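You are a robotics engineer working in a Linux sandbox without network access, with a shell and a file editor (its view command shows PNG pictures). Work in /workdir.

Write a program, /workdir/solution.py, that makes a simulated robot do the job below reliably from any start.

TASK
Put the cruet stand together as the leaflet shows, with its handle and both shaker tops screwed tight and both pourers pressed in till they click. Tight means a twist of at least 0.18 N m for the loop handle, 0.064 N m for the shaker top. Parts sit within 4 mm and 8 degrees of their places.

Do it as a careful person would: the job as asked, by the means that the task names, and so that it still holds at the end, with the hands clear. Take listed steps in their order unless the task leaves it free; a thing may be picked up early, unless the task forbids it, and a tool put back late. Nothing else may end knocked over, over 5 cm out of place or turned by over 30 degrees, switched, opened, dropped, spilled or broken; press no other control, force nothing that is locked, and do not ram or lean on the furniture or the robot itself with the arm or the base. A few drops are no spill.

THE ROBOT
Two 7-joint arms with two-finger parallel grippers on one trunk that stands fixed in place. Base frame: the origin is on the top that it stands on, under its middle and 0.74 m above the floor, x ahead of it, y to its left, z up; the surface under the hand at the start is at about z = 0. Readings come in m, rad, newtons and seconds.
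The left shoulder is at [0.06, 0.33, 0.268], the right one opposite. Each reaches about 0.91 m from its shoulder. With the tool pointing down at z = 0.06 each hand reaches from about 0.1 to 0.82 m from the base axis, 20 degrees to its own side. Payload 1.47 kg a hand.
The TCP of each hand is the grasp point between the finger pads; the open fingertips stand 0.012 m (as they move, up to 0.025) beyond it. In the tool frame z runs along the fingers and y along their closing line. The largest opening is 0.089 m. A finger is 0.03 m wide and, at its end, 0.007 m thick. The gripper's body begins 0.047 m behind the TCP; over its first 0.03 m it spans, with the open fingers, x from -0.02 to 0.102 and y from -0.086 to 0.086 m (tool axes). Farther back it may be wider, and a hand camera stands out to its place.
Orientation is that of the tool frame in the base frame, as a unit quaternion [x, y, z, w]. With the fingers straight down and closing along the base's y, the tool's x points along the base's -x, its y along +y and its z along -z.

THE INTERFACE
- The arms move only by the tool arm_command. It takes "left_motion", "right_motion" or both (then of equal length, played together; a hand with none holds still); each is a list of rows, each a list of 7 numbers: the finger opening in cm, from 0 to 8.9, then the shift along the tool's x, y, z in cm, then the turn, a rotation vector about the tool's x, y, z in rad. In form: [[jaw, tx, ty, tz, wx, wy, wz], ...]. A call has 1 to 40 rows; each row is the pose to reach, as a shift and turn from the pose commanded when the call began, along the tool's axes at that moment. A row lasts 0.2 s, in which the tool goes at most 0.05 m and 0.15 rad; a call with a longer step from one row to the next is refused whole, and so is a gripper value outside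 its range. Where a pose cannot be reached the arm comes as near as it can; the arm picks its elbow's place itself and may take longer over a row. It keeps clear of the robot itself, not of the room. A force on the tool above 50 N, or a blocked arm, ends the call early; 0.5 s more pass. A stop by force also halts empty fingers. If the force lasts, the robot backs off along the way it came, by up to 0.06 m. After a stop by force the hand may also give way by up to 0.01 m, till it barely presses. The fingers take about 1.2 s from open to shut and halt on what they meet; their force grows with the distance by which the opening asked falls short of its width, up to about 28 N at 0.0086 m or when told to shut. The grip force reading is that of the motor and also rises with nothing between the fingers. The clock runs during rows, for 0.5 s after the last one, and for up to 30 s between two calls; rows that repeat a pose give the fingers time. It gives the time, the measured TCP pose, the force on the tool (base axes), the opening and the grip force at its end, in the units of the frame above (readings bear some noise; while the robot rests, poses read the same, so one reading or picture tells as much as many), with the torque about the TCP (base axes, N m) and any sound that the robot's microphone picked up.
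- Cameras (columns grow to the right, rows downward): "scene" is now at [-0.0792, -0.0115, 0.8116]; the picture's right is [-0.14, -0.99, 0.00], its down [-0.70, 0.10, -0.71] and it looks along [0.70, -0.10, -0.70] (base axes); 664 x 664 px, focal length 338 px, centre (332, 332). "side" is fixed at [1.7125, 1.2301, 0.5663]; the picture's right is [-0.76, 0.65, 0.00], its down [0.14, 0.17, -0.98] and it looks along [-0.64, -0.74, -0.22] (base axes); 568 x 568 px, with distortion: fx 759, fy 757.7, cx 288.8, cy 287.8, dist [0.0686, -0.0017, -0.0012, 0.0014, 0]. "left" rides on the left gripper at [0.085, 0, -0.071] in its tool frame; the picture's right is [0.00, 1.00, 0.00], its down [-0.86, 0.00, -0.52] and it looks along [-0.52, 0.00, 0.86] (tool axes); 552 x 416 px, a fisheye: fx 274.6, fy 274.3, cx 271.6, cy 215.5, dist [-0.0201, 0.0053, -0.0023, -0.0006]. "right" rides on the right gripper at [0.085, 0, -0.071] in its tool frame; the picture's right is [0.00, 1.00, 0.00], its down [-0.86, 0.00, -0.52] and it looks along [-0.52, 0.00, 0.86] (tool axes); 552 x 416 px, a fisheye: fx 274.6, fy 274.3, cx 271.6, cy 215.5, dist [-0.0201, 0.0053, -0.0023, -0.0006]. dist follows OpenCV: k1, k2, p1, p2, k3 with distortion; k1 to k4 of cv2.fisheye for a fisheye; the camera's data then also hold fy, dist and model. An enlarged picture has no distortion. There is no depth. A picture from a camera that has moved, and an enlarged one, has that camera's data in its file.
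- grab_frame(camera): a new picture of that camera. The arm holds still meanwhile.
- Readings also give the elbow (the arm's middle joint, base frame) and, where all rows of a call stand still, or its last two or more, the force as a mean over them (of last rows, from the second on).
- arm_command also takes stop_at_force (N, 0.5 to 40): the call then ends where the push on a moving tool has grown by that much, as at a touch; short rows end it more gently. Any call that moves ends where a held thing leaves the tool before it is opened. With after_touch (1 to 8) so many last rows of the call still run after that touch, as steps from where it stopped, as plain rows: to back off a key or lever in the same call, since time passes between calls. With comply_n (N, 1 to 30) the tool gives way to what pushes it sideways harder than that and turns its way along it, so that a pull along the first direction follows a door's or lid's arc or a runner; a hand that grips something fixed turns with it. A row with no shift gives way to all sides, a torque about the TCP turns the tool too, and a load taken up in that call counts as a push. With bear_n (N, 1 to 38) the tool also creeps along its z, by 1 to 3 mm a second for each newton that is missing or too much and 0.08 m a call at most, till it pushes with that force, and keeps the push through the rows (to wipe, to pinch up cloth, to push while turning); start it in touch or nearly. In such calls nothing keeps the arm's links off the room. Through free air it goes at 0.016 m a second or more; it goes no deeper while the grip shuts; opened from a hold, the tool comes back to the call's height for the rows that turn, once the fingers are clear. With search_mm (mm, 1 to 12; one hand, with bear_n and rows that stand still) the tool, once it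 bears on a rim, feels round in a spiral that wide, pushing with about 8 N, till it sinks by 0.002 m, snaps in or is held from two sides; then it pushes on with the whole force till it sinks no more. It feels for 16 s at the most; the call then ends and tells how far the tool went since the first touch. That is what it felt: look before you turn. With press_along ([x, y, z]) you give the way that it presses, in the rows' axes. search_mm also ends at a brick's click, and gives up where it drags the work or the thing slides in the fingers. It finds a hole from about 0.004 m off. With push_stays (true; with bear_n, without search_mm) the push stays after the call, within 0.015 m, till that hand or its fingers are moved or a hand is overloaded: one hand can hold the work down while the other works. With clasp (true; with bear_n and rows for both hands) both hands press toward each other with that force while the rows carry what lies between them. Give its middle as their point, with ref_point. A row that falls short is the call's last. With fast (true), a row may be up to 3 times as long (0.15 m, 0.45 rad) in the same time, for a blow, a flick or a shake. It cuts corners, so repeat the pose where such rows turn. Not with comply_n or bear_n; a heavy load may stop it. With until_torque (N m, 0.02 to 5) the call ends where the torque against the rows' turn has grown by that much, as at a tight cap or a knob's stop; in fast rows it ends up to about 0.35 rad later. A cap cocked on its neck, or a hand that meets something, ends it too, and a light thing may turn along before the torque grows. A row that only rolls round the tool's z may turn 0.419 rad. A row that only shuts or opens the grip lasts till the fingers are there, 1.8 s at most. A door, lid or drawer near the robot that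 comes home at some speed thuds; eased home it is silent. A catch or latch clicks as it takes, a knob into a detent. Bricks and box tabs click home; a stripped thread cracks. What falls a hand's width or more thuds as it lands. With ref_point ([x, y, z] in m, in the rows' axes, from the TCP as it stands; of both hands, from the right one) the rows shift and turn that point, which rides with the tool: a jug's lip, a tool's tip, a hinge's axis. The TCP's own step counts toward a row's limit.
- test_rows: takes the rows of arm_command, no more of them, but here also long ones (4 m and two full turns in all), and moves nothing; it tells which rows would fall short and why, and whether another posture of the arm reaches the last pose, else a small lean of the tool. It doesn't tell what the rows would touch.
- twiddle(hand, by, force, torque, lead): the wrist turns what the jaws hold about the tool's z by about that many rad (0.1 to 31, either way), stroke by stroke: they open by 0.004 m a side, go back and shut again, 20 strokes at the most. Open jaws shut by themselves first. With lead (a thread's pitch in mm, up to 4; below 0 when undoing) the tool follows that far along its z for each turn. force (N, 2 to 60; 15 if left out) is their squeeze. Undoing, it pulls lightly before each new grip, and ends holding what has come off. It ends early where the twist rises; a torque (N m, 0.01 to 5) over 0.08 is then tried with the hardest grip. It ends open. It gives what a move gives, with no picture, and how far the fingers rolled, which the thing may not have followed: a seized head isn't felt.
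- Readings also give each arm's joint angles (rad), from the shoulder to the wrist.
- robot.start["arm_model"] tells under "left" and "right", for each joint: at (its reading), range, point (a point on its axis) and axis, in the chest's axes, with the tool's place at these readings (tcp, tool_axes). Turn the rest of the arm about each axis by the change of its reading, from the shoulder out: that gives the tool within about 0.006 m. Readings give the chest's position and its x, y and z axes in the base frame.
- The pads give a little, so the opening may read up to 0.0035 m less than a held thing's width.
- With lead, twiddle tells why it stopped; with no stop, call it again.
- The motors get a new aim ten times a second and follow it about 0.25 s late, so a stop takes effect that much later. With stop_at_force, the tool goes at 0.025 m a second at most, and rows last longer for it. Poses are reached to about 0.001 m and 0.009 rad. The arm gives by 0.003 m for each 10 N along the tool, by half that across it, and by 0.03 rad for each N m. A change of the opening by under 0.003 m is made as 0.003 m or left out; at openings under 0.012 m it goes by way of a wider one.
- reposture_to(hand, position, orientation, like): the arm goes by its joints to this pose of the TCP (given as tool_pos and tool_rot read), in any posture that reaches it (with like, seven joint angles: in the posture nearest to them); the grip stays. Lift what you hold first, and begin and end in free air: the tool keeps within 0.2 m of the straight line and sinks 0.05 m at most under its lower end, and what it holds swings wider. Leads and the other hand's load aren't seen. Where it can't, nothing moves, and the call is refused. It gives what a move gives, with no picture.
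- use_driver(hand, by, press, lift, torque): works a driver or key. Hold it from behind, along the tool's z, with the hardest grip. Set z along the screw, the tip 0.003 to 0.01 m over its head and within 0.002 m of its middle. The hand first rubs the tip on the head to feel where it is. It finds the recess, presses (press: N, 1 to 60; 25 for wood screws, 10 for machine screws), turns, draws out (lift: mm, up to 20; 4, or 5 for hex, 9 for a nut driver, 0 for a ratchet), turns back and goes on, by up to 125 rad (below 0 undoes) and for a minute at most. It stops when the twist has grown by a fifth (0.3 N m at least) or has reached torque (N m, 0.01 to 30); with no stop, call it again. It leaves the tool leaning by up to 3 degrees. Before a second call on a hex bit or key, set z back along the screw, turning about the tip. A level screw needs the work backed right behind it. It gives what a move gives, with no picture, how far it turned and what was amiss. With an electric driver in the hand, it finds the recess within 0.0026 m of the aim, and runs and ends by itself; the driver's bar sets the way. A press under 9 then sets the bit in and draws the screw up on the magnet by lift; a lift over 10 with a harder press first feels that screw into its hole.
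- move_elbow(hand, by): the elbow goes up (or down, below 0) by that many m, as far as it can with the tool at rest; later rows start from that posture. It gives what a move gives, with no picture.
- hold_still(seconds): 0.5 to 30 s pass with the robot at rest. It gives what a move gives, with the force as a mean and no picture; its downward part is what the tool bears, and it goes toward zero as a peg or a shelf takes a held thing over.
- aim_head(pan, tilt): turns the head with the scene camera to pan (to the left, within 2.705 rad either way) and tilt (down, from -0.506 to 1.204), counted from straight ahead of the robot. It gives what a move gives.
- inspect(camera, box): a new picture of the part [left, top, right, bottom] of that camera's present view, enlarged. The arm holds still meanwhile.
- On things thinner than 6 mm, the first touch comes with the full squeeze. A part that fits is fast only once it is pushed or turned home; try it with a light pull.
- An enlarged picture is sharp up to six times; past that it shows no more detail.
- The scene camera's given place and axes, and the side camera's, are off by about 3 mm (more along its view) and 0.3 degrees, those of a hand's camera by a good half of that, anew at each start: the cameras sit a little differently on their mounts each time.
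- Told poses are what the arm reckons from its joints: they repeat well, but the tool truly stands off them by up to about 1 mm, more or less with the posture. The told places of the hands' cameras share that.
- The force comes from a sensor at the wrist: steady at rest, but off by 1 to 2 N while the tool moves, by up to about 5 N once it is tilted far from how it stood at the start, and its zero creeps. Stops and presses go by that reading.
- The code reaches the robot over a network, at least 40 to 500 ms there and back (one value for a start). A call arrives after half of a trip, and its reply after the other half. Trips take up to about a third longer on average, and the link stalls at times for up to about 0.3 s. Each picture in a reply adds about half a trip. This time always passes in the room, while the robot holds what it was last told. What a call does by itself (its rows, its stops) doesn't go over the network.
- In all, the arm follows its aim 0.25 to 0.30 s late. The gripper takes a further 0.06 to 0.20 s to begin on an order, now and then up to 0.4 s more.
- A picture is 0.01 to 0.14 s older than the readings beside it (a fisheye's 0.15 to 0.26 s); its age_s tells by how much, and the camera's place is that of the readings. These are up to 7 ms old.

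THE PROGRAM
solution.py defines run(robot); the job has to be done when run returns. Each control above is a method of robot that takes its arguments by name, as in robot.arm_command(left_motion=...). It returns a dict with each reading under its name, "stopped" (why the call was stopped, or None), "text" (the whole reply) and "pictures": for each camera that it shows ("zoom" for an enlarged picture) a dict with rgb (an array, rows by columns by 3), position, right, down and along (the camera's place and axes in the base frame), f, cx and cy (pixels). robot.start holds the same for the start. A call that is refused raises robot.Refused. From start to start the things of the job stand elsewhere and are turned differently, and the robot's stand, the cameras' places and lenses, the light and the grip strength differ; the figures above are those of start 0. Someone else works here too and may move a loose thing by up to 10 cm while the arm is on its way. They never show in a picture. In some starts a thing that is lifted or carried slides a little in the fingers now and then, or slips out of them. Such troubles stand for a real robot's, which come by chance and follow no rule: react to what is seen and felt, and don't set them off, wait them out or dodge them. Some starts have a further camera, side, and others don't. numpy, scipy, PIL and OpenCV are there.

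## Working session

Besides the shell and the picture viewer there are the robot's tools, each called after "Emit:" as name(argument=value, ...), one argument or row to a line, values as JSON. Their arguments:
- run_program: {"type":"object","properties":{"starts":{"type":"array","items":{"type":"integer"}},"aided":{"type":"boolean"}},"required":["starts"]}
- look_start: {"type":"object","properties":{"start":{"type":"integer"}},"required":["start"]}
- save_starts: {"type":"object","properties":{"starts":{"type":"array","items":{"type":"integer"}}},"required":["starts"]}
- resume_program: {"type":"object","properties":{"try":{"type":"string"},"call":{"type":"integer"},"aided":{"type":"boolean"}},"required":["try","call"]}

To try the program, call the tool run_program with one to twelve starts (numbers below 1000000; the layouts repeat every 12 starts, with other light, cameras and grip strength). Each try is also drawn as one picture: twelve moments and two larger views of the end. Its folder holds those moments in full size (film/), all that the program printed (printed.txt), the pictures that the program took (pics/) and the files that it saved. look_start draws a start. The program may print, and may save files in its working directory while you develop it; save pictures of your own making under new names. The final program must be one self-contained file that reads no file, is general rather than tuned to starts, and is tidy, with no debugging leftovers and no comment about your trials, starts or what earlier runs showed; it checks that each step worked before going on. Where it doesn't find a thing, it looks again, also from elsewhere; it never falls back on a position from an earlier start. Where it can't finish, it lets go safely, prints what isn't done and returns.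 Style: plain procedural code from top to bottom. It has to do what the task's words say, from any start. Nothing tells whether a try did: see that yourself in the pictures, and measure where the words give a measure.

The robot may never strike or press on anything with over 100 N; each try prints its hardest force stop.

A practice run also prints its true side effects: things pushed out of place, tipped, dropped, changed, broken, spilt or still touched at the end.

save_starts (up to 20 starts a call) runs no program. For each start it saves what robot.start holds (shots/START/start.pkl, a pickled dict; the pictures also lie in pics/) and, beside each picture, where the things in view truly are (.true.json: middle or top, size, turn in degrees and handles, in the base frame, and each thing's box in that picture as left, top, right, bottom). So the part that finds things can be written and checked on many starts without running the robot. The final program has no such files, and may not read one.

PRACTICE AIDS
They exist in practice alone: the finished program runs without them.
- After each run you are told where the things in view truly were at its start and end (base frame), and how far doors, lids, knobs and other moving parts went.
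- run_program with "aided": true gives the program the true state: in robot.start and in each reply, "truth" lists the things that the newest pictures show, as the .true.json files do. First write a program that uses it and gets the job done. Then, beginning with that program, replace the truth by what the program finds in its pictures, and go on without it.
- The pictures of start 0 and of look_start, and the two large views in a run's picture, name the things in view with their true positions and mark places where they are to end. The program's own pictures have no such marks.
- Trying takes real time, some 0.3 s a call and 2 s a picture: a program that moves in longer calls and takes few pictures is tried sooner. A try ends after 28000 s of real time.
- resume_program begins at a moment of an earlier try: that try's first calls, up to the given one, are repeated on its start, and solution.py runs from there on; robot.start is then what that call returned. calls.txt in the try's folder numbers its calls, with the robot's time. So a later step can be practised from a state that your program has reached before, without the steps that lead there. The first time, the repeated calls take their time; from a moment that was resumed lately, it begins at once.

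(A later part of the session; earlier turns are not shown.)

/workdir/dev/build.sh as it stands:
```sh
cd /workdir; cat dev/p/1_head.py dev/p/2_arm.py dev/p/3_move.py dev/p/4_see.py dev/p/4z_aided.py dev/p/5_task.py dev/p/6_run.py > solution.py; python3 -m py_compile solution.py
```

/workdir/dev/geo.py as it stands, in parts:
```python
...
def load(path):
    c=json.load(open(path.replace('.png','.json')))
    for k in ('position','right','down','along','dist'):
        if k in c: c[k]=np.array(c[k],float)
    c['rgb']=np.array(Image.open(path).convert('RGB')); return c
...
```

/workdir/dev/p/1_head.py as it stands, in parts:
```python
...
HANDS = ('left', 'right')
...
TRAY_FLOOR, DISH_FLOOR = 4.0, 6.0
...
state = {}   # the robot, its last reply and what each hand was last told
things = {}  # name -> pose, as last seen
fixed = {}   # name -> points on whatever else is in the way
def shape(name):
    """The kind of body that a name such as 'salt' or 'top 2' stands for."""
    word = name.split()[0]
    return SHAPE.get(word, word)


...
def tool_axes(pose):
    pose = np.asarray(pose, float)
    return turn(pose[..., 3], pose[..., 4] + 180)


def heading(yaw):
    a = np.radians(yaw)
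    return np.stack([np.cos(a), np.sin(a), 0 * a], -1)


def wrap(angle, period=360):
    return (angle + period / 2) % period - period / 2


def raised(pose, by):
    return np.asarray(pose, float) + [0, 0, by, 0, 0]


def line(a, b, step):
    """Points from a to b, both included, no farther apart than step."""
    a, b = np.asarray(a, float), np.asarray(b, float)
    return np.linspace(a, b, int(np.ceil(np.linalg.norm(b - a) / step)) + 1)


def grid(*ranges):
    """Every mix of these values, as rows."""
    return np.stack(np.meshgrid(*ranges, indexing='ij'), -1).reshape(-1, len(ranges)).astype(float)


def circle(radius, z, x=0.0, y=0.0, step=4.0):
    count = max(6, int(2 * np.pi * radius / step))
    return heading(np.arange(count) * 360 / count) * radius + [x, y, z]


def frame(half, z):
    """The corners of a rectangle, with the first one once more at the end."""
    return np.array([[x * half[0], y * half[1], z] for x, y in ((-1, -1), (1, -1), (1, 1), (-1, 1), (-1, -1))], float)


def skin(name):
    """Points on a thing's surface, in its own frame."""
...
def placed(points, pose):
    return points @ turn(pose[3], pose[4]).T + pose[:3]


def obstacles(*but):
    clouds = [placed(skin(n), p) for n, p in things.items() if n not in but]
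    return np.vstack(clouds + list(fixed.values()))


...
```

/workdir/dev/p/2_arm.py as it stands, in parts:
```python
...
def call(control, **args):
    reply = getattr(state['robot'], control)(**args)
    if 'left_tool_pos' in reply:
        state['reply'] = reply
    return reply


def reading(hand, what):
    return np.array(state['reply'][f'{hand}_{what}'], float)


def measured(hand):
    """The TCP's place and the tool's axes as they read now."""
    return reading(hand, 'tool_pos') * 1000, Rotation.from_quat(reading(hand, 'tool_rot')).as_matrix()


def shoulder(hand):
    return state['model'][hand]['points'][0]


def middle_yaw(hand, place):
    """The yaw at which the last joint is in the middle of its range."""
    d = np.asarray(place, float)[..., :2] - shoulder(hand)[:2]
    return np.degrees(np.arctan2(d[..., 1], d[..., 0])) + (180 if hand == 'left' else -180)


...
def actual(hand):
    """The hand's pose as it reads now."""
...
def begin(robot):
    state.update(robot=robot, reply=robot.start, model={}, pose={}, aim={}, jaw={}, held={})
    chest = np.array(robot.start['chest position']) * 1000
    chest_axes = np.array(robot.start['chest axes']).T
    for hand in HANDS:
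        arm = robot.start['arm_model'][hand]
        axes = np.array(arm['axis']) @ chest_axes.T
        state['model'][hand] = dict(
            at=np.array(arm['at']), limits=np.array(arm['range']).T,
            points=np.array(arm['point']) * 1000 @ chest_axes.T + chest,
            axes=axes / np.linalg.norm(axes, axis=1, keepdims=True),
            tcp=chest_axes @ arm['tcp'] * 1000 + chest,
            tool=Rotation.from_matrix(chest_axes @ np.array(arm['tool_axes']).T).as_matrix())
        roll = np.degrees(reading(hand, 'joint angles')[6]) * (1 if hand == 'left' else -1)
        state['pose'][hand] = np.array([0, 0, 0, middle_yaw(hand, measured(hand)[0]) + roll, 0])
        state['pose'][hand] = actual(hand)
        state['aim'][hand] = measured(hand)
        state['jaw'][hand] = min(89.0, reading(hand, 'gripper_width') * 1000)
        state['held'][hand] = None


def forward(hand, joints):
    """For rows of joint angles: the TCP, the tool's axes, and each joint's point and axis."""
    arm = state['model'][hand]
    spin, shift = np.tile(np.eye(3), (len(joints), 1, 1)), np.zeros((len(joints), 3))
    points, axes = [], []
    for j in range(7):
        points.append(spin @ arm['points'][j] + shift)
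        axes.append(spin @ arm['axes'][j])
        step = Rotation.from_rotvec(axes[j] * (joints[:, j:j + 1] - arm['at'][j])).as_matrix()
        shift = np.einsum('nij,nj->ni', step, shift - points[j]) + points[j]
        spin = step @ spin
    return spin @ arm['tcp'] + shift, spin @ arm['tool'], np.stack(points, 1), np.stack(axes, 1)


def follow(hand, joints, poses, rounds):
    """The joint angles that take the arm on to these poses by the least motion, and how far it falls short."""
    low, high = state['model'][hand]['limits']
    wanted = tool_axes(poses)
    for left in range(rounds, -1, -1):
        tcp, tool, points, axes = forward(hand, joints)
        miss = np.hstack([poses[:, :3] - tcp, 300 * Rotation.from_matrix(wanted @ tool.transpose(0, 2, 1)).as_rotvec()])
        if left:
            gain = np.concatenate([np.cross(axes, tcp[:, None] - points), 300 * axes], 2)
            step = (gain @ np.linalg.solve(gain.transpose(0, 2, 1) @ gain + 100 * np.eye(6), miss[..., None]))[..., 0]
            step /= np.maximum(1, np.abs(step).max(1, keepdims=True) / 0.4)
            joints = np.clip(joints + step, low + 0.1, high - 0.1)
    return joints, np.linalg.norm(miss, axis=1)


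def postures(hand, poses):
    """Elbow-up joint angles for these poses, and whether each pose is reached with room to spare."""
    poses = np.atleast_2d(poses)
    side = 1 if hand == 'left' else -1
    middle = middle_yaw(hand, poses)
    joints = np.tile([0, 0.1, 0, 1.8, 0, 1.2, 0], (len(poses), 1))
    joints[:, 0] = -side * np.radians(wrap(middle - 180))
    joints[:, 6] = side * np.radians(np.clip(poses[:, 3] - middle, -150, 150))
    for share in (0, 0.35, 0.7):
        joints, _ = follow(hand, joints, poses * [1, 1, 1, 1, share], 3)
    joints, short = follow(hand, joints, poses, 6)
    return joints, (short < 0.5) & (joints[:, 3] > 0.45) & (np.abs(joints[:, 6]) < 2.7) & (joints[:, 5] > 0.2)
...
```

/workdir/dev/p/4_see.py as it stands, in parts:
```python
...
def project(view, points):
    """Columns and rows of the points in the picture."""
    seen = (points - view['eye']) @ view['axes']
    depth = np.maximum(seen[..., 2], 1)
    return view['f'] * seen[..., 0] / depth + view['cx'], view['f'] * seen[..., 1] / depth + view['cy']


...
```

```bash
cd /workdir; python3 - <<'E'
s=open('dev/p/2_arm.py').read()
a=s.index('def forward(')
s=s[:a]+'''def forward(hand, joints):
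    """For rows of joint angles: the TCP, the tool's axes, and each joint's point and axis."""
    arm = state['model'][hand]
    spin, shift = np.tile(np.eye(3), (len(joints), 1, 1)), np.zeros((len(joints), 3))
    points, axes = [], []
    for j, angle in enumerate((joints - arm['at']).T[..., None, None]):
        points.append(spin @ arm['points'][j] + shift)
        axes.append(spin @ arm['axes'][j])
        skew = np.cross(np.eye(3), arm['axes'][j])
        spin = spin @ (np.eye(3) + np.sin(angle) * skew + (1 - np.cos(angle)) * skew @ skew)
        shift = points[j] - spin @ arm['points'][j]
    return spin @ arm['tcp'] + shift, spin @ arm['tool'], np.stack(points, 1), np.stack(axes, 1)


def follow(hand, joints, poses, rounds):
    """The joint angles that take the arm on to these poses by the least motion, and how far it falls short."""
    low, high = state['model'][hand]['limits']
    wanted = tool_axes(poses)
    for left in range(rounds, -1, -1):
        tcp, tool, points, axes = forward(hand, joints)
        miss = np.hstack([poses[:, :3] - tcp, 300 * Rotation.from_matrix(wanted @ tool.transpose(0, 2, 1)).as_rotvec()])
        if left:
            gain = np.concatenate([np.cross(axes, tcp[:, None] - points), 300 * axes], 2)
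            step = (gain @ np.linalg.solve(gain.transpose(0, 2, 1) @ gain + 100 * np.eye(6), miss[..., None]))[..., 0]
            step /= np.maximum(1, np.abs(step).max(1, keepdims=True) / 0.4)
            joints = np.clip(joints + step, low + 0.1, high - 0.1)
    return joints, np.linalg.norm(miss, axis=1)


def postures(hand, poses):
    """Elbow-up joint angles for these poses, and whether each pose is reached with room to spare."""
    poses = np.atleast_2d(poses)
    side = 1 if hand == 'left' else -1
    middle = middle_yaw(hand, poses)
    joints = np.tile([0, 0.1, 0, 1.8, 0, 1.2, 0], (len(poses), 1))
    joints[:, 0] = -side * np.radians(wrap(middle - 180))
    joints[:, 6] = side * np.radians(np.clip(poses[:, 3] - middle, -150, 150))
    for share in (0, 0.35, 0.7):
        joints, _ = follow(hand, joints, poses * [1, 1, 1, 1, share], 3)
    joints, short = follow(hand, joints, poses, 6)
    return joints, (short < 0.5) & (joints[:, 3] > 0.85) & (np.abs(joints[:, 6]) < 2.7) & (joints[:, 5] > 0.2)


def arm_room(hand, joints):
    """The gap between the arm and the leaflet. The upper arm bulges to the inner side, next to the shoulder."""
    if 'leaflet' not in things:
        return np.full(len(joints), 100.0)
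    _, _, points, axes = forward(hand, joints)
    upper = axes[:, 2] * np.sign(((points[:, 3] - points[:, 1]) * axes[:, 2]).sum(1, keepdims=True))
    facing = heading(np.degrees(joints[:, 0]) * (-1 if hand == 'left' else 1))
    inward = np.cross(facing, [0, 0, 1 if hand == 'left' else -1])
    balls = [points[:, 1] + a * upper + b * inward for a, b in
             ((55, 0), (55, 55), (85, 55), (115, 55), (85, 0), (115, 0), (150, 30), (190, 0), (240, 0))]
    balls += list(np.linspace(points[:, 3], points[:, 5], 8))
    return cKDTree(placed(skin('leaflet'), things['leaflet'])).query(np.array(balls))[0].min(0) - 68


def hand_boxes(opening):
    """Boxes round the gripper, as rows of x, |y| and height over the TCP, each from and to."""
    o = opening / 2
    t = 55 - np.sqrt(55 ** 2 - (o - 8.5) ** 2)
    return np.array([
        (-15, 15, o, o + 8, t - 24.5, t - 16), (-16, 16, o, o + 15, t - 16, t + 14),
        (-13, 13, 0, o + 27, t + 14, t + 25), (-13, 13, 0, 0.8 * o + 43, t + 25, 40),
        (-13, 13, 0, 0.67 * o + 57, 40, 78), (-28, 30, 0, 52, 47, 80), (-38, 38, 0, 52, 80, 150),
        (-56, -33, 0, 17, 81, 118), (72, 107, 0, 25, 64, 100), (37, 92, 0, 20, 88, 130),
        (-45, 45, 0, 45, 150, 290)])


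def hand_skin(opening):
    """Points in and on the gripper, in the tool's frame."""
    half = np.vstack([grid(*[line([a], [b], 20)[:, 0] for a, b in box.reshape(3, 2)]) for box in hand_boxes(opening)])
    return np.vstack([half * [1, 1, -1], half * [1, -1, -1]])


def room(poses, opening, points):
    """The gap between the gripper at each pose and the nearest of the points, or the floor under its body."""
    poses = np.atleast_2d(poses)
    boxes = hand_boxes(opening)
    gaps = []
    for pose in poses:
        axes = tool_axes(pose)
        local = (points - pose[:3]) @ axes * [1, 1, -1]
        local[:, 1] = np.abs(local[:, 1])
        local = local[(np.abs(local - [25, 0, 130]) < [125, 130, 200]).all(1)][:, None]
        outside = np.maximum(np.maximum(boxes[:, 0::2] - local, local - boxes[:, 1::2]), 0)
        low = pose[2] + np.minimum(boxes[5:, 0] * axes[2, 0], boxes[5:, 1] * axes[2, 0]) - boxes[5:, 4] * axes[2, 2]
        gaps.append(min(np.sqrt((outside ** 2).sum(-1).min(initial=40 ** 2)), low.min() - TRAY_FLOOR))
    return np.array(gaps)


def merit(hand, poses, opening, points, lift=112):
    """The least gap on the way straight down to each pose; -100 where the arm does not reach or has failed before."""
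    poses = np.atleast_2d(poses)
    gaps = np.full(len(poses), 40.0)
    for height in (0, max(lift - 14, 30)):
        joints, good = postures(hand, raised(poses, height))
        gaps = np.minimum(gaps, np.where(good, arm_room(hand, joints), -100))
    for failed in state['failed']:
        gaps[np.abs(poses - failed).max(1) < 15] = -100
    for height in np.arange(0, lift + 1, 14):
        good = gaps > 0
        gaps[good] = np.minimum(gaps[good], room(raised(poses[good], height), opening, points))
    return gaps
'''
s=s.replace("jaw={}, held={})","jaw={}, held={}, failed=[],\n                 camera={hand: np.zeros(3) for hand in HANDS})")
open('dev/p/2_arm.py','w').write(s)
E
cat > dev/p/3_move.py <<'E'


# ---------------------------------------------------------------- moves

def send(hand, poses, **options):
    """Plays the poses as one call, and keeps track of the pose that the arm has been told."""
    poses = np.atleast_2d(poses)
    place, axes = state['aim'][hand]
    turns = Rotation.from_matrix(axes.T @ tool_axes(poses)).as_rotvec()
    rows = np.hstack([np.full((len(poses), 1), state['jaw'][hand] / 10), (poses[:, :3] - place) @ axes / 10, turns])
    stopped = call('arm_command', **{f'{hand}_motion': rows.tolist()}, **options)['stopped']
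    state['pose'][hand] = poses[-1]
    state['aim'][hand] = poses[-1, :3], tool_axes(poses[-1])
    if stopped:
        state['pose'][hand] = poses[len(poses) // 2]
        state['pose'][hand] = actual(hand)
        state['aim'][hand] = measured(hand)
    if state['held'][hand] and state['jaw'][hand] == 0 and reading(hand, 'gripper_width') < 0.002:
        raise RuntimeError(f'the {state["held"][hand][0]} has slipped out of the fingers')
    return stopped


def move(hand, goal, step=35, swing=8, **options):
    """Goes to the goal, or along a list of them, by at most step mm and swing degrees a row.

    Returns why it stopped, if it did.
    """
    corners = np.vstack([state['pose'][hand], goal])
    spans = np.diff(corners, axis=0)
    rows = np.maximum(np.linalg.norm(spans[:, :3], axis=1) / step, np.linalg.norm(spans[:, 3:], axis=1) / swing)
    rows = np.cumsum([0, *rows + 1e-9])
    ticks = np.linspace(0, rows[-1], int(np.ceil(rows[-1])) + 1)[1:]
    poses = np.column_stack([np.interp(ticks, rows, column) for column in corners.T])
    while len(poses):
        count = min(39, 1 + np.argmax([*np.abs(poses[1:, 3] - state['pose'][hand][3]) > 185, True]))
        stopped = send(hand, np.vstack([poses[:count], poses[count - 1]]), **options)
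        if stopped:
            return stopped
        poses = poses[count:]
    return None


def glide(hand, goal, step=35, swing=8):
    """A move through free air. Where the hand ends tells how far off the told pose has crept."""
    stopped = move(hand, goal, step, swing)
    place, axes = measured(hand)
    aim_place, aim_axes = state['aim'][hand]
    off = np.linalg.norm(place - aim_place)
    share = 1 if off > 1.5 else 0.3
    twist = Rotation.from_matrix(axes @ aim_axes.T).as_rotvec()
    state['aim'][hand] = aim_place + share * (place - aim_place), Rotation.from_rotvec(share * twist).as_matrix() @ aim_axes
    if stopped or off > 25:
        state['pose'][hand] = actual(hand)
        raise RuntimeError(f'the {hand} hand did not get where it should: {stopped or "it fell short"}')
    if off > 1.5:
        move(hand, state['pose'][hand])


def set_jaws(hand, opening):
    """Opens or shuts the fingers; returns the opening that they reach."""
    state['jaw'][hand] = opening
    call('arm_command', **{f'{hand}_motion': [[opening / 10, 0, 0, 0, 0, 0, 0]] * 2})
    return reading(hand, 'gripper_width') * 1000


def push(hand, force, rest):
    """Presses till the force on the tool reads about that much more than at rest."""
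    for _ in range(5):
        lack = force - (reading(hand, 'ft_force') - rest)
        if abs(lack[2]) < 1.2 and np.abs(lack[:2]).max() < 2:
            break
        move(hand, state['pose'][hand] - [*np.clip(lack * [0.25, 0.25, 0.65], -9, 9), 0, 0], step=4)


def routes(hand, start, goal):
    """Level ways from start to goal: straight or bent, with the hand turning early, late or all along."""
    t = np.linspace(0, 1, 48)[:, None]
    early, late = np.minimum(2 * t, 1), np.maximum(2 * t - 1, 0)
    across = np.cross([0, 0, 1], goal[:3] - start[:3])[:2] / max(np.linalg.norm(goal[:2] - start[:2]), 1)
    half = (start[:2] + goal[:2]) / 2
    hub = (shoulder(hand) - 480 * heading(middle_yaw(hand, half)))[:2]
    ways = []
    for bend in [half + side * across for side in (0, 50, -50, 110, -110)] + [hub]:
        for share in (t, early, late, np.clip(3 * t - 1, 0, 1)):
            way = start + share * (goal - start)
            way[:, :2] = start[:2] + early * (bend - start[:2]) + late * (goal[:2] - bend)
            ways.append(way)
            if not state['held'][hand] or start[4] * goal[4] < -100:
                ways.append(np.hstack([way[:, :4], start[4] * np.maximum(1 - 3 * t, 0) + goal[4] * np.maximum(3 * t - 2, 0)]))
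    return np.array(ways)


def clear_heights(hand, ways):
    """How high the hand has to be along each way, for itself and its load to pass over everything."""
    held = state['held'][hand]
    other = HANDS[hand == 'left']
    points = np.vstack([obstacles(held and held[0]), placed(circle(60, 500), [*state['pose'][other][:3], 0, 0])])
    corner, cell = np.array([-200, -1100]), 4
    heights = np.full((350, 550), DISH_FLOOR, np.float32)
    np.maximum.at(heights, tuple(((points[:, :2] - corner) // cell).astype(int).T), points[:, 2])
    heights = cv2.dilate(heights, cv2.getStructuringElement(cv2.MORPH_ELLIPSE, (7, 7)))
    body = hand_skin(max(state['jaw'][hand], reading(hand, 'gripper_width') * 1000))
    if held:
        body = np.vstack([body, skin(held[0])[::3] @ held[2].T + held[1]])
    needs = []
    for way in ways:
        swept = body @ tool_axes(way).transpose(0, 2, 1)
        cells = np.clip((swept[..., :2] + way[:, None, :2] - corner) // cell, 0, np.array(heights.shape) - 1).astype(int)
        needs.append((heights[cells[..., 0], cells[..., 1]] - swept[..., 2]).max(1) + 18)
    return np.array(needs)


def plan_way(hand, goal):
    """The lowest way to the goal that clears everything, and by how much the arm fails on it."""
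    start = state['pose'][hand]
    ways = routes(hand, start, goal)
    needs = clear_heights(hand, ways)
    lengths = np.linalg.norm(np.diff(ways[..., :2], axis=1), axis=2).sum(1)
    count = ways.shape[1]
    if not state['held'][hand]:
        needs[:, count // 4:-count // 4] = np.maximum(needs[:, count // 4:-count // 4], np.minimum(170, lengths[:, None]))
    needs[:, 0], needs[:, -1] = np.maximum(needs[:, 0], start[2]), np.maximum(needs[:, -1], goal[2])
    ramps = np.maximum(np.abs(np.arange(count)[:, None] - np.arange(count)) - 1, 0) * 12
    needs = (needs[:, None] - ramps).max(2)
    ways[..., 2] = np.minimum(np.maximum.accumulate(needs, 1), np.maximum.accumulate(needs[:, ::-1], 1)[:, ::-1])
    ways = np.concatenate([np.linspace(start, ways[:, 0], 4, axis=1), ways, np.linspace(ways[:, -1], goal, 4, axis=1)], 1)
    joints = [np.tile(reading(hand, 'joint angles'), (len(ways), 1))]
    faults = np.zeros(len(ways))
    for poses in ways.transpose(1, 0, 2):
        angles, short = follow(hand, joints[-1], poses, 2)
        faults = np.max([faults, short - 2, 50 * (np.abs(angles - joints[-1]).max(1) - 0.6)], 0)
        joints.append(angles)
    joints = np.array(joints)
    gaps = arm_room(hand, joints.reshape(-1, 7)).reshape(joints.shape[:2])
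    faults = np.maximum(faults, np.minimum(gaps[0], 0) - gaps.min(0))
    strain = 60 * np.maximum(0.9 - joints[..., 3].min(0), 0) + 3 * np.maximum(12 - gaps.min(0), 0)
    strain += 60 * np.maximum(np.abs(joints[-1, :, 2]) - 0.4, 0) + 100 * np.maximum(0.3 - joints[..., 5].min(0), 0)
    best = np.argmin(ways[..., 2].mean(1) + lengths / 10 + strain + 50 * faults)
    state['expected'] = joints[-1, best], gaps[:, best].min()
    return ways[best], faults[best]


def travel(hand, goal):
    """Takes the hand over everything to the goal. An elbow that has wandered is raised first."""
    goal = np.asarray(goal, float)
    if np.abs(goal - state['pose'][hand]).max() < 12:
        return glide(hand, goal)
    way, fault = plan_way(hand, goal)
    if abs(reading(hand, 'joint angles')[2]) > (0.15 if fault > 0 else 0.5):
        call('move_elbow', hand=hand, by=0.2)
        way, fault = plan_way(hand, goal)
    if fault > 6:
        state['failed'].append(state.get('chosen', goal))
        raise RuntimeError(f'the {hand} hand has no way to where it should go')
    glide(hand, way, 25 if state['held'][hand] else 45)


def station(hand, y):
    """A pose high over the table, from which the hand's camera looks down on it."""
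    side = 1 if hand == 'left' else -1
    return np.array([470, y * side, 340, 180 * side, 15.0])


def park(hand):
    if np.abs(state['pose'][hand] - station(hand, 480)).max() > 5:
        travel(hand, station(hand, 480))


def use(hand):
    """Gets the other hand out of the way."""
    park(HANDS[hand == 'left'])
E
cat > /tmp/surv.py <<'E'

def zoom(hand,P,size):
    p,R=measured(hand); d=(P-p)@R-[85,0,-71]; x,y,z=d[1],d@[-0.856,0,-0.517],d@[-0.517,0,0.856]
    rr=np.hypot(x,y); th=np.arctan2(rr,z); u,v=271.6+274.6*th*x/rr,215.5+274.6*th*y/rr
    half=min(207,274.6*np.arctan(size/np.linalg.norm(d))); u=np.clip(u,half,552-half); v=np.clip(v,half,416-half)
    return call('inspect',camera=hand,box=[int(u-half),int(v-half),int(u+half),int(v+half)])
def run(robot):
    import pickle
    begin(robot); out=[]; log=open('log.txt','w')
    def keep(r,cam,tag):
        pic=r['pictures'].get('zoom') or r['pictures'][cam]
        out.append(dict(pic={k:(cv2.imencode('.png',v)[1] if k=='rgb' else v) for k,v in pic.items()},tag=tag,truth=r['truth']))
    for h in HANDS:
        travel(h,station(h,480)); print(h,state['expected'],reading(h,'joint angles'),file=log)
    for h in HANDS:
        print(reading(h,'joint angles'),reading(h,'elbow'),file=log)
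        r=call('move_elbow',hand=h,by=0.2); print(r['text'],file=log)
    call('aim_head',pan=0,tilt=1.2); r=call('grab_frame',camera='scene'); keep(r,'scene','scene')
    c=r['pictures']['scene']; v=dict(eye=np.array(c['position'])*1000,axes=np.array([c[k] for k in ('right','down','along')]).T,f=c['f'],cx=c['cx'],cy=c['cy'])
    u,w=project(v,np.array([200,-80,130.])); half=c['f']*0.62; n=c['rgb'].shape
    print(u,w,half,n,file=log)
    keep(call('inspect',camera='scene',box=[max(0,int(u-half)),max(0,int(w-half)),min(n[1],int(u+half)),min(n[0],int(w+half))]),'scene','scenezoom')
    for h in HANDS:
        sg=1 if h=='left' else -1
        for y in (100,290,480):
            travel(h,station(h,y)); print(h,state['expected'],reading(h,'joint angles'),file=log)
            for dx,dy in ((-100,-125),(-100,125),(100,-125),(100,125)):
                keep(zoom(h,np.array([555+dx,sg*y+dy,0.]),140),h,(h,y,dx,dy))
            keep(zoom(h,np.array([555,sg*y,0.]),260),h,(h,y,0,0))
    pickle.dump(out,open('survey.pkl','wb'))
E
cat dev/p/1_head.py dev/p/2_arm.py dev/p/3_move.py dev/p/4_see.py /tmp/surv.py > solution.py
cat > /tmp/a.py <<'E'
exec(open('/workdir/dev/vis.py').read())
st=pickle.load(open('shots/11/start.pkl','rb')); begin(types.SimpleNamespace(start=st))
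for h in HANDS:
    print(np.abs(forward(h,reading(h,'joint angles')[None])[0]-measured(h)[0]).max())
    t=time.time(); w,f=plan_way(h,station(h,480)); print(time.time()-t,f,w[::8],state['expected'])
things['leaflet']=np.array([232,-117,0,2,0.]); print(arm_room('right',np.array([[-0.244,1.011,-0.143,0.942,0.185,1.543,0.147]])))
things['leaflet']=np.array([164,15,0,-2,0.])
for p in ([563,25,168,210,-45],[547,17,209,150,0],[542,44,91,160,-30],[470,480,340,180,15],[470,100,340,180,15],[500,590,30,180,0]):
    j,g=postures('left',np.array(p,float)); print(p,j,g,arm_room('left',j))
E
python3 /tmp/a.py
```

```text
Traceback (most recent call last):
  File "/tmp/a.py", line 1, in <module>
    exec(open('/workdir/dev/vis.py').read())
    ~~~~^^^^^^^^^^^^^^^^^^^^^^^^^^^^^^^^^^^^
  File "<string>", line 5, in <module>
  File "3_move", line 35
    count = min(39, 1 + np.argmax([*np.abs(poses[1:, 3] - state['pose'][hand][3]) > 185, True]))
                                                                                  ^
SyntaxError: invalid syntax
```

```bash
cd /workdir; python3 - <<'E'
s=open('dev/p/3_move.py').read()
s=s.replace("count = min(39, 1 + np.argmax([*np.abs(poses[1:, 3] - state['pose'][hand][3]) > 185, True]))","count = min(39, 1 + np.argmax(np.append(np.abs(poses[1:, 3] - state['pose'][hand][3]) > 185, True)))")
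s=s.replace("rows = np.cumsum([0, *rows + 1e-9])","rows = np.cumsum(np.append(0, rows + 1e-9))")
open('dev/p/3_move.py','w').write(s)
E
cat dev/p/1_head.py dev/p/2_arm.py dev/p/3_move.py dev/p/4_see.py /tmp/surv.py > solution.py; python3 /tmp/a.py
```

```text
0.4278175386374983Traceback (most recent call last):
  File "/tmp/a.py", line 5, in <module>
    t=time.time(); w,f=plan_way(h,station(h,480)); print(time.time()-t,f,w[::8],state['expected'])
                       ~~~~~~~~^^^^^^^^^^^^^^^^^^
  File "3_move", line 117, in plan_way
  File "3_move", line 97, in clear_heights
  File "1_head", line 119, in obstacles
    return _nx.concatenate(arrs, 0, dtype=dtype, casting=casting)
           ~~~~~~~~~~~~~~~^^^^^^^^^^^^^^^^^^^^^^^^^^^^^^^^^^^^^^^
ValueError: need at least one array to concatenate
```

```bash
cd /workdir; python3 - <<'E'
s=open('dev/p/1_head.py').read()
s=s.replace("return np.vstack(clouds + list(fixed.values()))","return np.vstack([np.zeros((1, 3)), *clouds, *fixed.values()])")
open('dev/p/1_head.py','w').write(s)
E
cat dev/p/1_head.py dev/p/2_arm.py dev/p/3_move.py dev/p/4_see.py /tmp/surv.py > solution.py; python3 /tmp/a.py; for s in 0 1 2 3 4 5 6 7 8 9 10 11; do python3 -c "
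import pickle;s=pickle.load(open('shots/$s/start.pkl','rb'));print(s['left_tool_pos'],s['right_tool_pos'],s['left_tool_rot'])"; done
```

```text
0.4278175386374983
0.2196812629699707 0.0 [[333.5  320.1  365.2   -0.11   0.  ]
 [345.12 333.71 340.    30.54   2.55]
 [368.35 360.93 340.    91.86   7.66]
 [391.59 388.14 340.   153.17  12.77]
 [414.82 415.36 340.   180.    15.  ]
 [438.05 442.58 340.   180.    15.  ]
 [461.29 469.79 340.   180.    15.  ]] (array([ 0.19, -0.39, -0.49,  2.14, -0.12,  1.11, -0.25]), np.float64(100.0))
0.2879020143401405
0.21693801879882812 0.0 [[ 318.7   -34.2   364.9     0.11    0.  ]
 [ 331.58  -72.14  340.    -15.21    1.28]
 [ 357.33 -148.02  340.    -45.87    3.83]
 [ 383.08 -223.9   340.    -76.53    6.38]
 [ 408.84 -299.78  340.   -107.19    8.94]
 [ 434.59 -375.66  340.   -137.85   11.49]
 [ 460.34 -451.54  340.   -168.5    14.04]] (array([-0.15, -0.35, -0.21,  2.14,  0.02,  1.1 , -0.36]), np.float64(100.0))
[-4.15]
[563, 25, 168, 210, -45] [[0.24 0.98 0.15 0.85 0.47 1.83 0.88]] [ True] [-9.75]
[547, 17, 209, 150, 0] [[ 0.57  0.38 -0.    1.6   0.    1.16  0.05]] [ True] [32.29]
[542, 44, 91, 160, -30] [[0.49 0.95 0.02 1.   0.06 1.71 0.15]] [ True] [-6.47]
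[470, 480, 340, 180, 15] [[-0.35 -0.34 -0.04  2.14  0.1   1.1  -0.42]] [ True] [22.84]
[470, 100, 340, 180, 15] [[ 0.53 -0.21  0.04  2.01 -0.15  1.12  0.62]] [ True] [59.39]
[500, 590, 30, 180, 0] [[-0.53  0.44 -0.    2.08  0.    0.62 -0.53]] [ True] [18.61]
[0.43, 0.1727, 0.2675] [0.3601, -0.1545, 0.3338] [0.0, 1.0, 0.0, 0.001]
[0.3174, 0.3363, 0.375] [0.3899, 0.0355, 0.3133] [0.0, 1.0, 0.0, 0.001]
[0.4252, 0.1823, 0.2655] [0.3637, -0.1452, 0.3249] [0.0, 1.0, 0.001, -0.001]
[0.3625, 0.1484, 0.3347] [0.4221, -0.1891, 0.3153] [0.001, 1.0, 0.0, 0.0]
[0.3648, 0.1432, 0.3097] [0.3732, -0.118, 0.3046] [-0.001, 1.0, 0.0, 0.001]
[0.4025, 0.2288, 0.2697] [0.4422, -0.1364, 0.2733] [0.0, 1.0, 0.0, 0.001]
[0.3605, 0.2904, 0.3681] [0.4616, -0.0275, 0.2943] [0.0, 1.0, 0.0, 0.0]
[0.5496, 0.3301, 0.3024] [0.3895, 0.038, 0.3026] [-0.001, 1.0, 0.0, 0.001]
[0.4002, 0.2325, 0.2884] [0.3681, -0.1333, 0.3521] [0.001, 1.0, 0.0, 0.001]
[0.4143, 0.2068, 0.3038] [0.4272, -0.1779, 0.2761] [0.0, 1.0, 0.0, 0.0]
[0.4092, 0.2162, 0.3543] [0.3596, -0.1537, 0.3711] [0.0, 1.0, 0.0, -0.001]
[0.3335, 0.3201, 0.3652] [0.3187, -0.0342, 0.3649] [0.001, 1.0, 0.001, 0.0]
```

```bash
cd /workdir; ls; ls dev dev/p; wc -l dev/p/*; cat dev/p/1_head.py
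```

```text
__pycache__
dev
pics
runs
shots
solution.py
start0
dev:
acc.py
build.sh
cal.pkl
cal.py
geo.py
kin.py
leaf.pkl
lib0.py
lib1.py
log.sh
mont.py
off.py
old
p
vis.py

dev/p:
1_head.py
2_arm.py
3_move.py
4_see.py
4z_aided.py
5_find.py
5_task.py
6_run.py
  132 dev/p/1_head.py
  173 dev/p/2_arm.py
  171 dev/p/3_move.py
  168 dev/p/4_see.py
   97 dev/p/4z_aided.py
   60 dev/p/5_find.py
  361 dev/p/5_task.py
   16 dev/p/6_run.py
 1178 total
"""Puts the cruet stand together in the leaflet's order.

Lengths are in mm and angles in degrees, in the robot's base frame. A hand's pose
is [x, y, z, yaw, pitch]: with pitch > 0 the wrist leans toward the azimuth yaw,
and the hand's camera is on the far side of the fingers. A thing's pose is
[x, y, z, yaw, tilt] of the middle of its foot; its axis leans by tilt toward yaw.
"""
import cv2
import numpy as np
from scipy.spatial import cKDTree
from scipy.spatial.transform import Rotation

HANDS = ('left', 'right')
PARTS = ('dish', 'carrier', 'oil', 'vinegar', 'holder', 'salt', 'pepper', 'handle',
         'top 1', 'top 2', 'pourer 1', 'pourer 2')
SHAPE = {'oil': 'cruet', 'vinegar': 'cruet', 'salt': 'shaker', 'pepper': 'shaker'}
TRAY_FLOOR, DISH_FLOOR = 4.0, 6.0
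TRAY_HALF = np.array([162.5, 132.5])

# Outlines of the round things, as (radius, height) from the foot up.
PROFILE = {
    'dish': [(82, 0), (82, 12)],
    'cruet': [(21, 0), (21, 68), (10.5, 96), (10.5, 110)],
    'shaker': [(16, 0), (16, 50), (12, 50), (12, 61)],
    'holder': [(14, 0), (14, 52), (11, 52), (11, 68)],
    'top': [(16, 0), (16, 13.5), (10, 17), (3, 18)],
    'pourer': [(6.8, 0), (7, 12), (12, 12), (12, 24), (4, 27), (2.3, 54)],
    'handle': [(8, 0), (8, 48)],
    'socket': [(11.5, 0), (11.5, 12)],
    'mount': [(12.5, 0), (12.5, 17)],
}
# The carrier's rings, as (x, y, outer radius) from its sleeve.
RINGS = {'holder': (0, -51.2, 18), 'salt': (-47.2, -26.2, 20), 'pepper': (47.2, -26.2, 20),
         'oil': (-36.3, 29.9, 25), 'vinegar': (36.3, 29.9, 25)}

state = {}   # the robot, its last reply and what each hand was last told
things = {}  # name -> pose, as last seen
fixed = {}   # name -> points on whatever else is in the way


def shape(name):
    """The kind of body that a name such as 'salt' or 'top 2' stands for."""
    word = name.split()[0]
    return SHAPE.get(word, word)


def turn(yaw, tilt):
    """Rotation matrices: tilt about y, then yaw about z."""
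    yaw, tilt = np.broadcast_arrays(np.radians(yaw), np.radians(tilt))
    c, s, up, out = np.cos(yaw), np.sin(yaw), np.cos(tilt), np.sin(tilt)
    return np.stack([c * up, -s, c * out, s * up, c, s * out, -out, 0 * c, up], -1).reshape(c.shape + (3, 3))


def tool_axes(pose):
    pose = np.asarray(pose, float)
    return turn(pose[..., 3], pose[..., 4] + 180)


def heading(yaw):
    a = np.radians(yaw)
    return np.stack([np.cos(a), np.sin(a), 0 * a], -1)


def wrap(angle, period=360):
    return (angle + period / 2) % period - period / 2


def raised(pose, by):
    return np.asarray(pose, float) + [0, 0, by, 0, 0]


def line(a, b, step):
    """Points from a to b, both included, no farther apart than step."""
    a, b = np.asarray(a, float), np.asarray(b, float)
    return np.linspace(a, b, int(np.ceil(np.linalg.norm(b - a) / step)) + 1)


def grid(*ranges):
    """Every mix of these values, as rows."""
    return np.stack(np.meshgrid(*ranges, indexing='ij'), -1).reshape(-1, len(ranges)).astype(float)


def circle(radius, z, x=0.0, y=0.0, step=4.0):
    count = max(6, int(2 * np.pi * radius / step))
    return heading(np.arange(count) * 360 / count) * radius + [x, y, z]


def frame(half, z):
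    """The corners of a rectangle, with the first one once more at the end."""
    return np.array([[x * half[0], y * half[1], z] for x, y in ((-1, -1), (1, -1), (1, 1), (-1, 1), (-1, -1))], float)


def skin(name):
    """Points on a thing's surface, in its own frame."""
    kind = shape(name)
    outline = PROFILE.get(kind, [])
    parts = [circle(r, z) for a, b in zip(outline, outline[1:]) for r, z in line(a, b, 6)]
    if kind == 'dish':
        parts += [circle(5, z) for z in range(10, 89, 6)]
    if kind == 'carrier':
        parts += [circle(12, z) for z in range(2, 69, 6)]
        parts += [circle(r, z, x, y) for x, y, r in RINGS.values() for z in (0, 33)]
    if kind == 'handle':
        parts += [circle(r, x)[:, ::-1] + [0, 0, 71.5] for r, x in ((24.5, 0), (21, -4), (21, 4))]
    if kind == 'tray':
        rims = frame(TRAY_HALF, 18), frame(TRAY_HALF - 5, 18)
        parts += [line(a, b, 4) for corners in rims for a, b in zip(corners, corners[1:])]
    if kind == 'leaflet':
        parts += [line((97, y, 0), (-53, y, 265), 12) for y in range(-210, 211, 12)]
    return np.vstack(parts)


def placed(points, pose):
    return points @ turn(pose[3], pose[4]).T + pose[:3]


def obstacles(*but):
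    clouds = [placed(skin(n), p) for n, p in things.items() if n not in but]
    return np.vstack([np.zeros((1, 3)), *clouds, *fixed.values()])


def floor(places):
    """The height of what lies flat at these places: the table, a tray or the dish."""
    places = np.asarray(places, float)[..., :2]
    height = np.zeros(places.shape[:-1])
    for name, pose in things.items():
        local = (places - pose[:2]) @ turn(pose[3], 0)[:2, :2]
        if shape(name) == 'tray':
            height = np.where((np.abs(local) < TRAY_HALF).all(-1), TRAY_FLOOR, height)
        if name == 'dish':
            height = np.where(np.linalg.norm(local, axis=-1) < 80, DISH_FLOOR, height)
    return height
```

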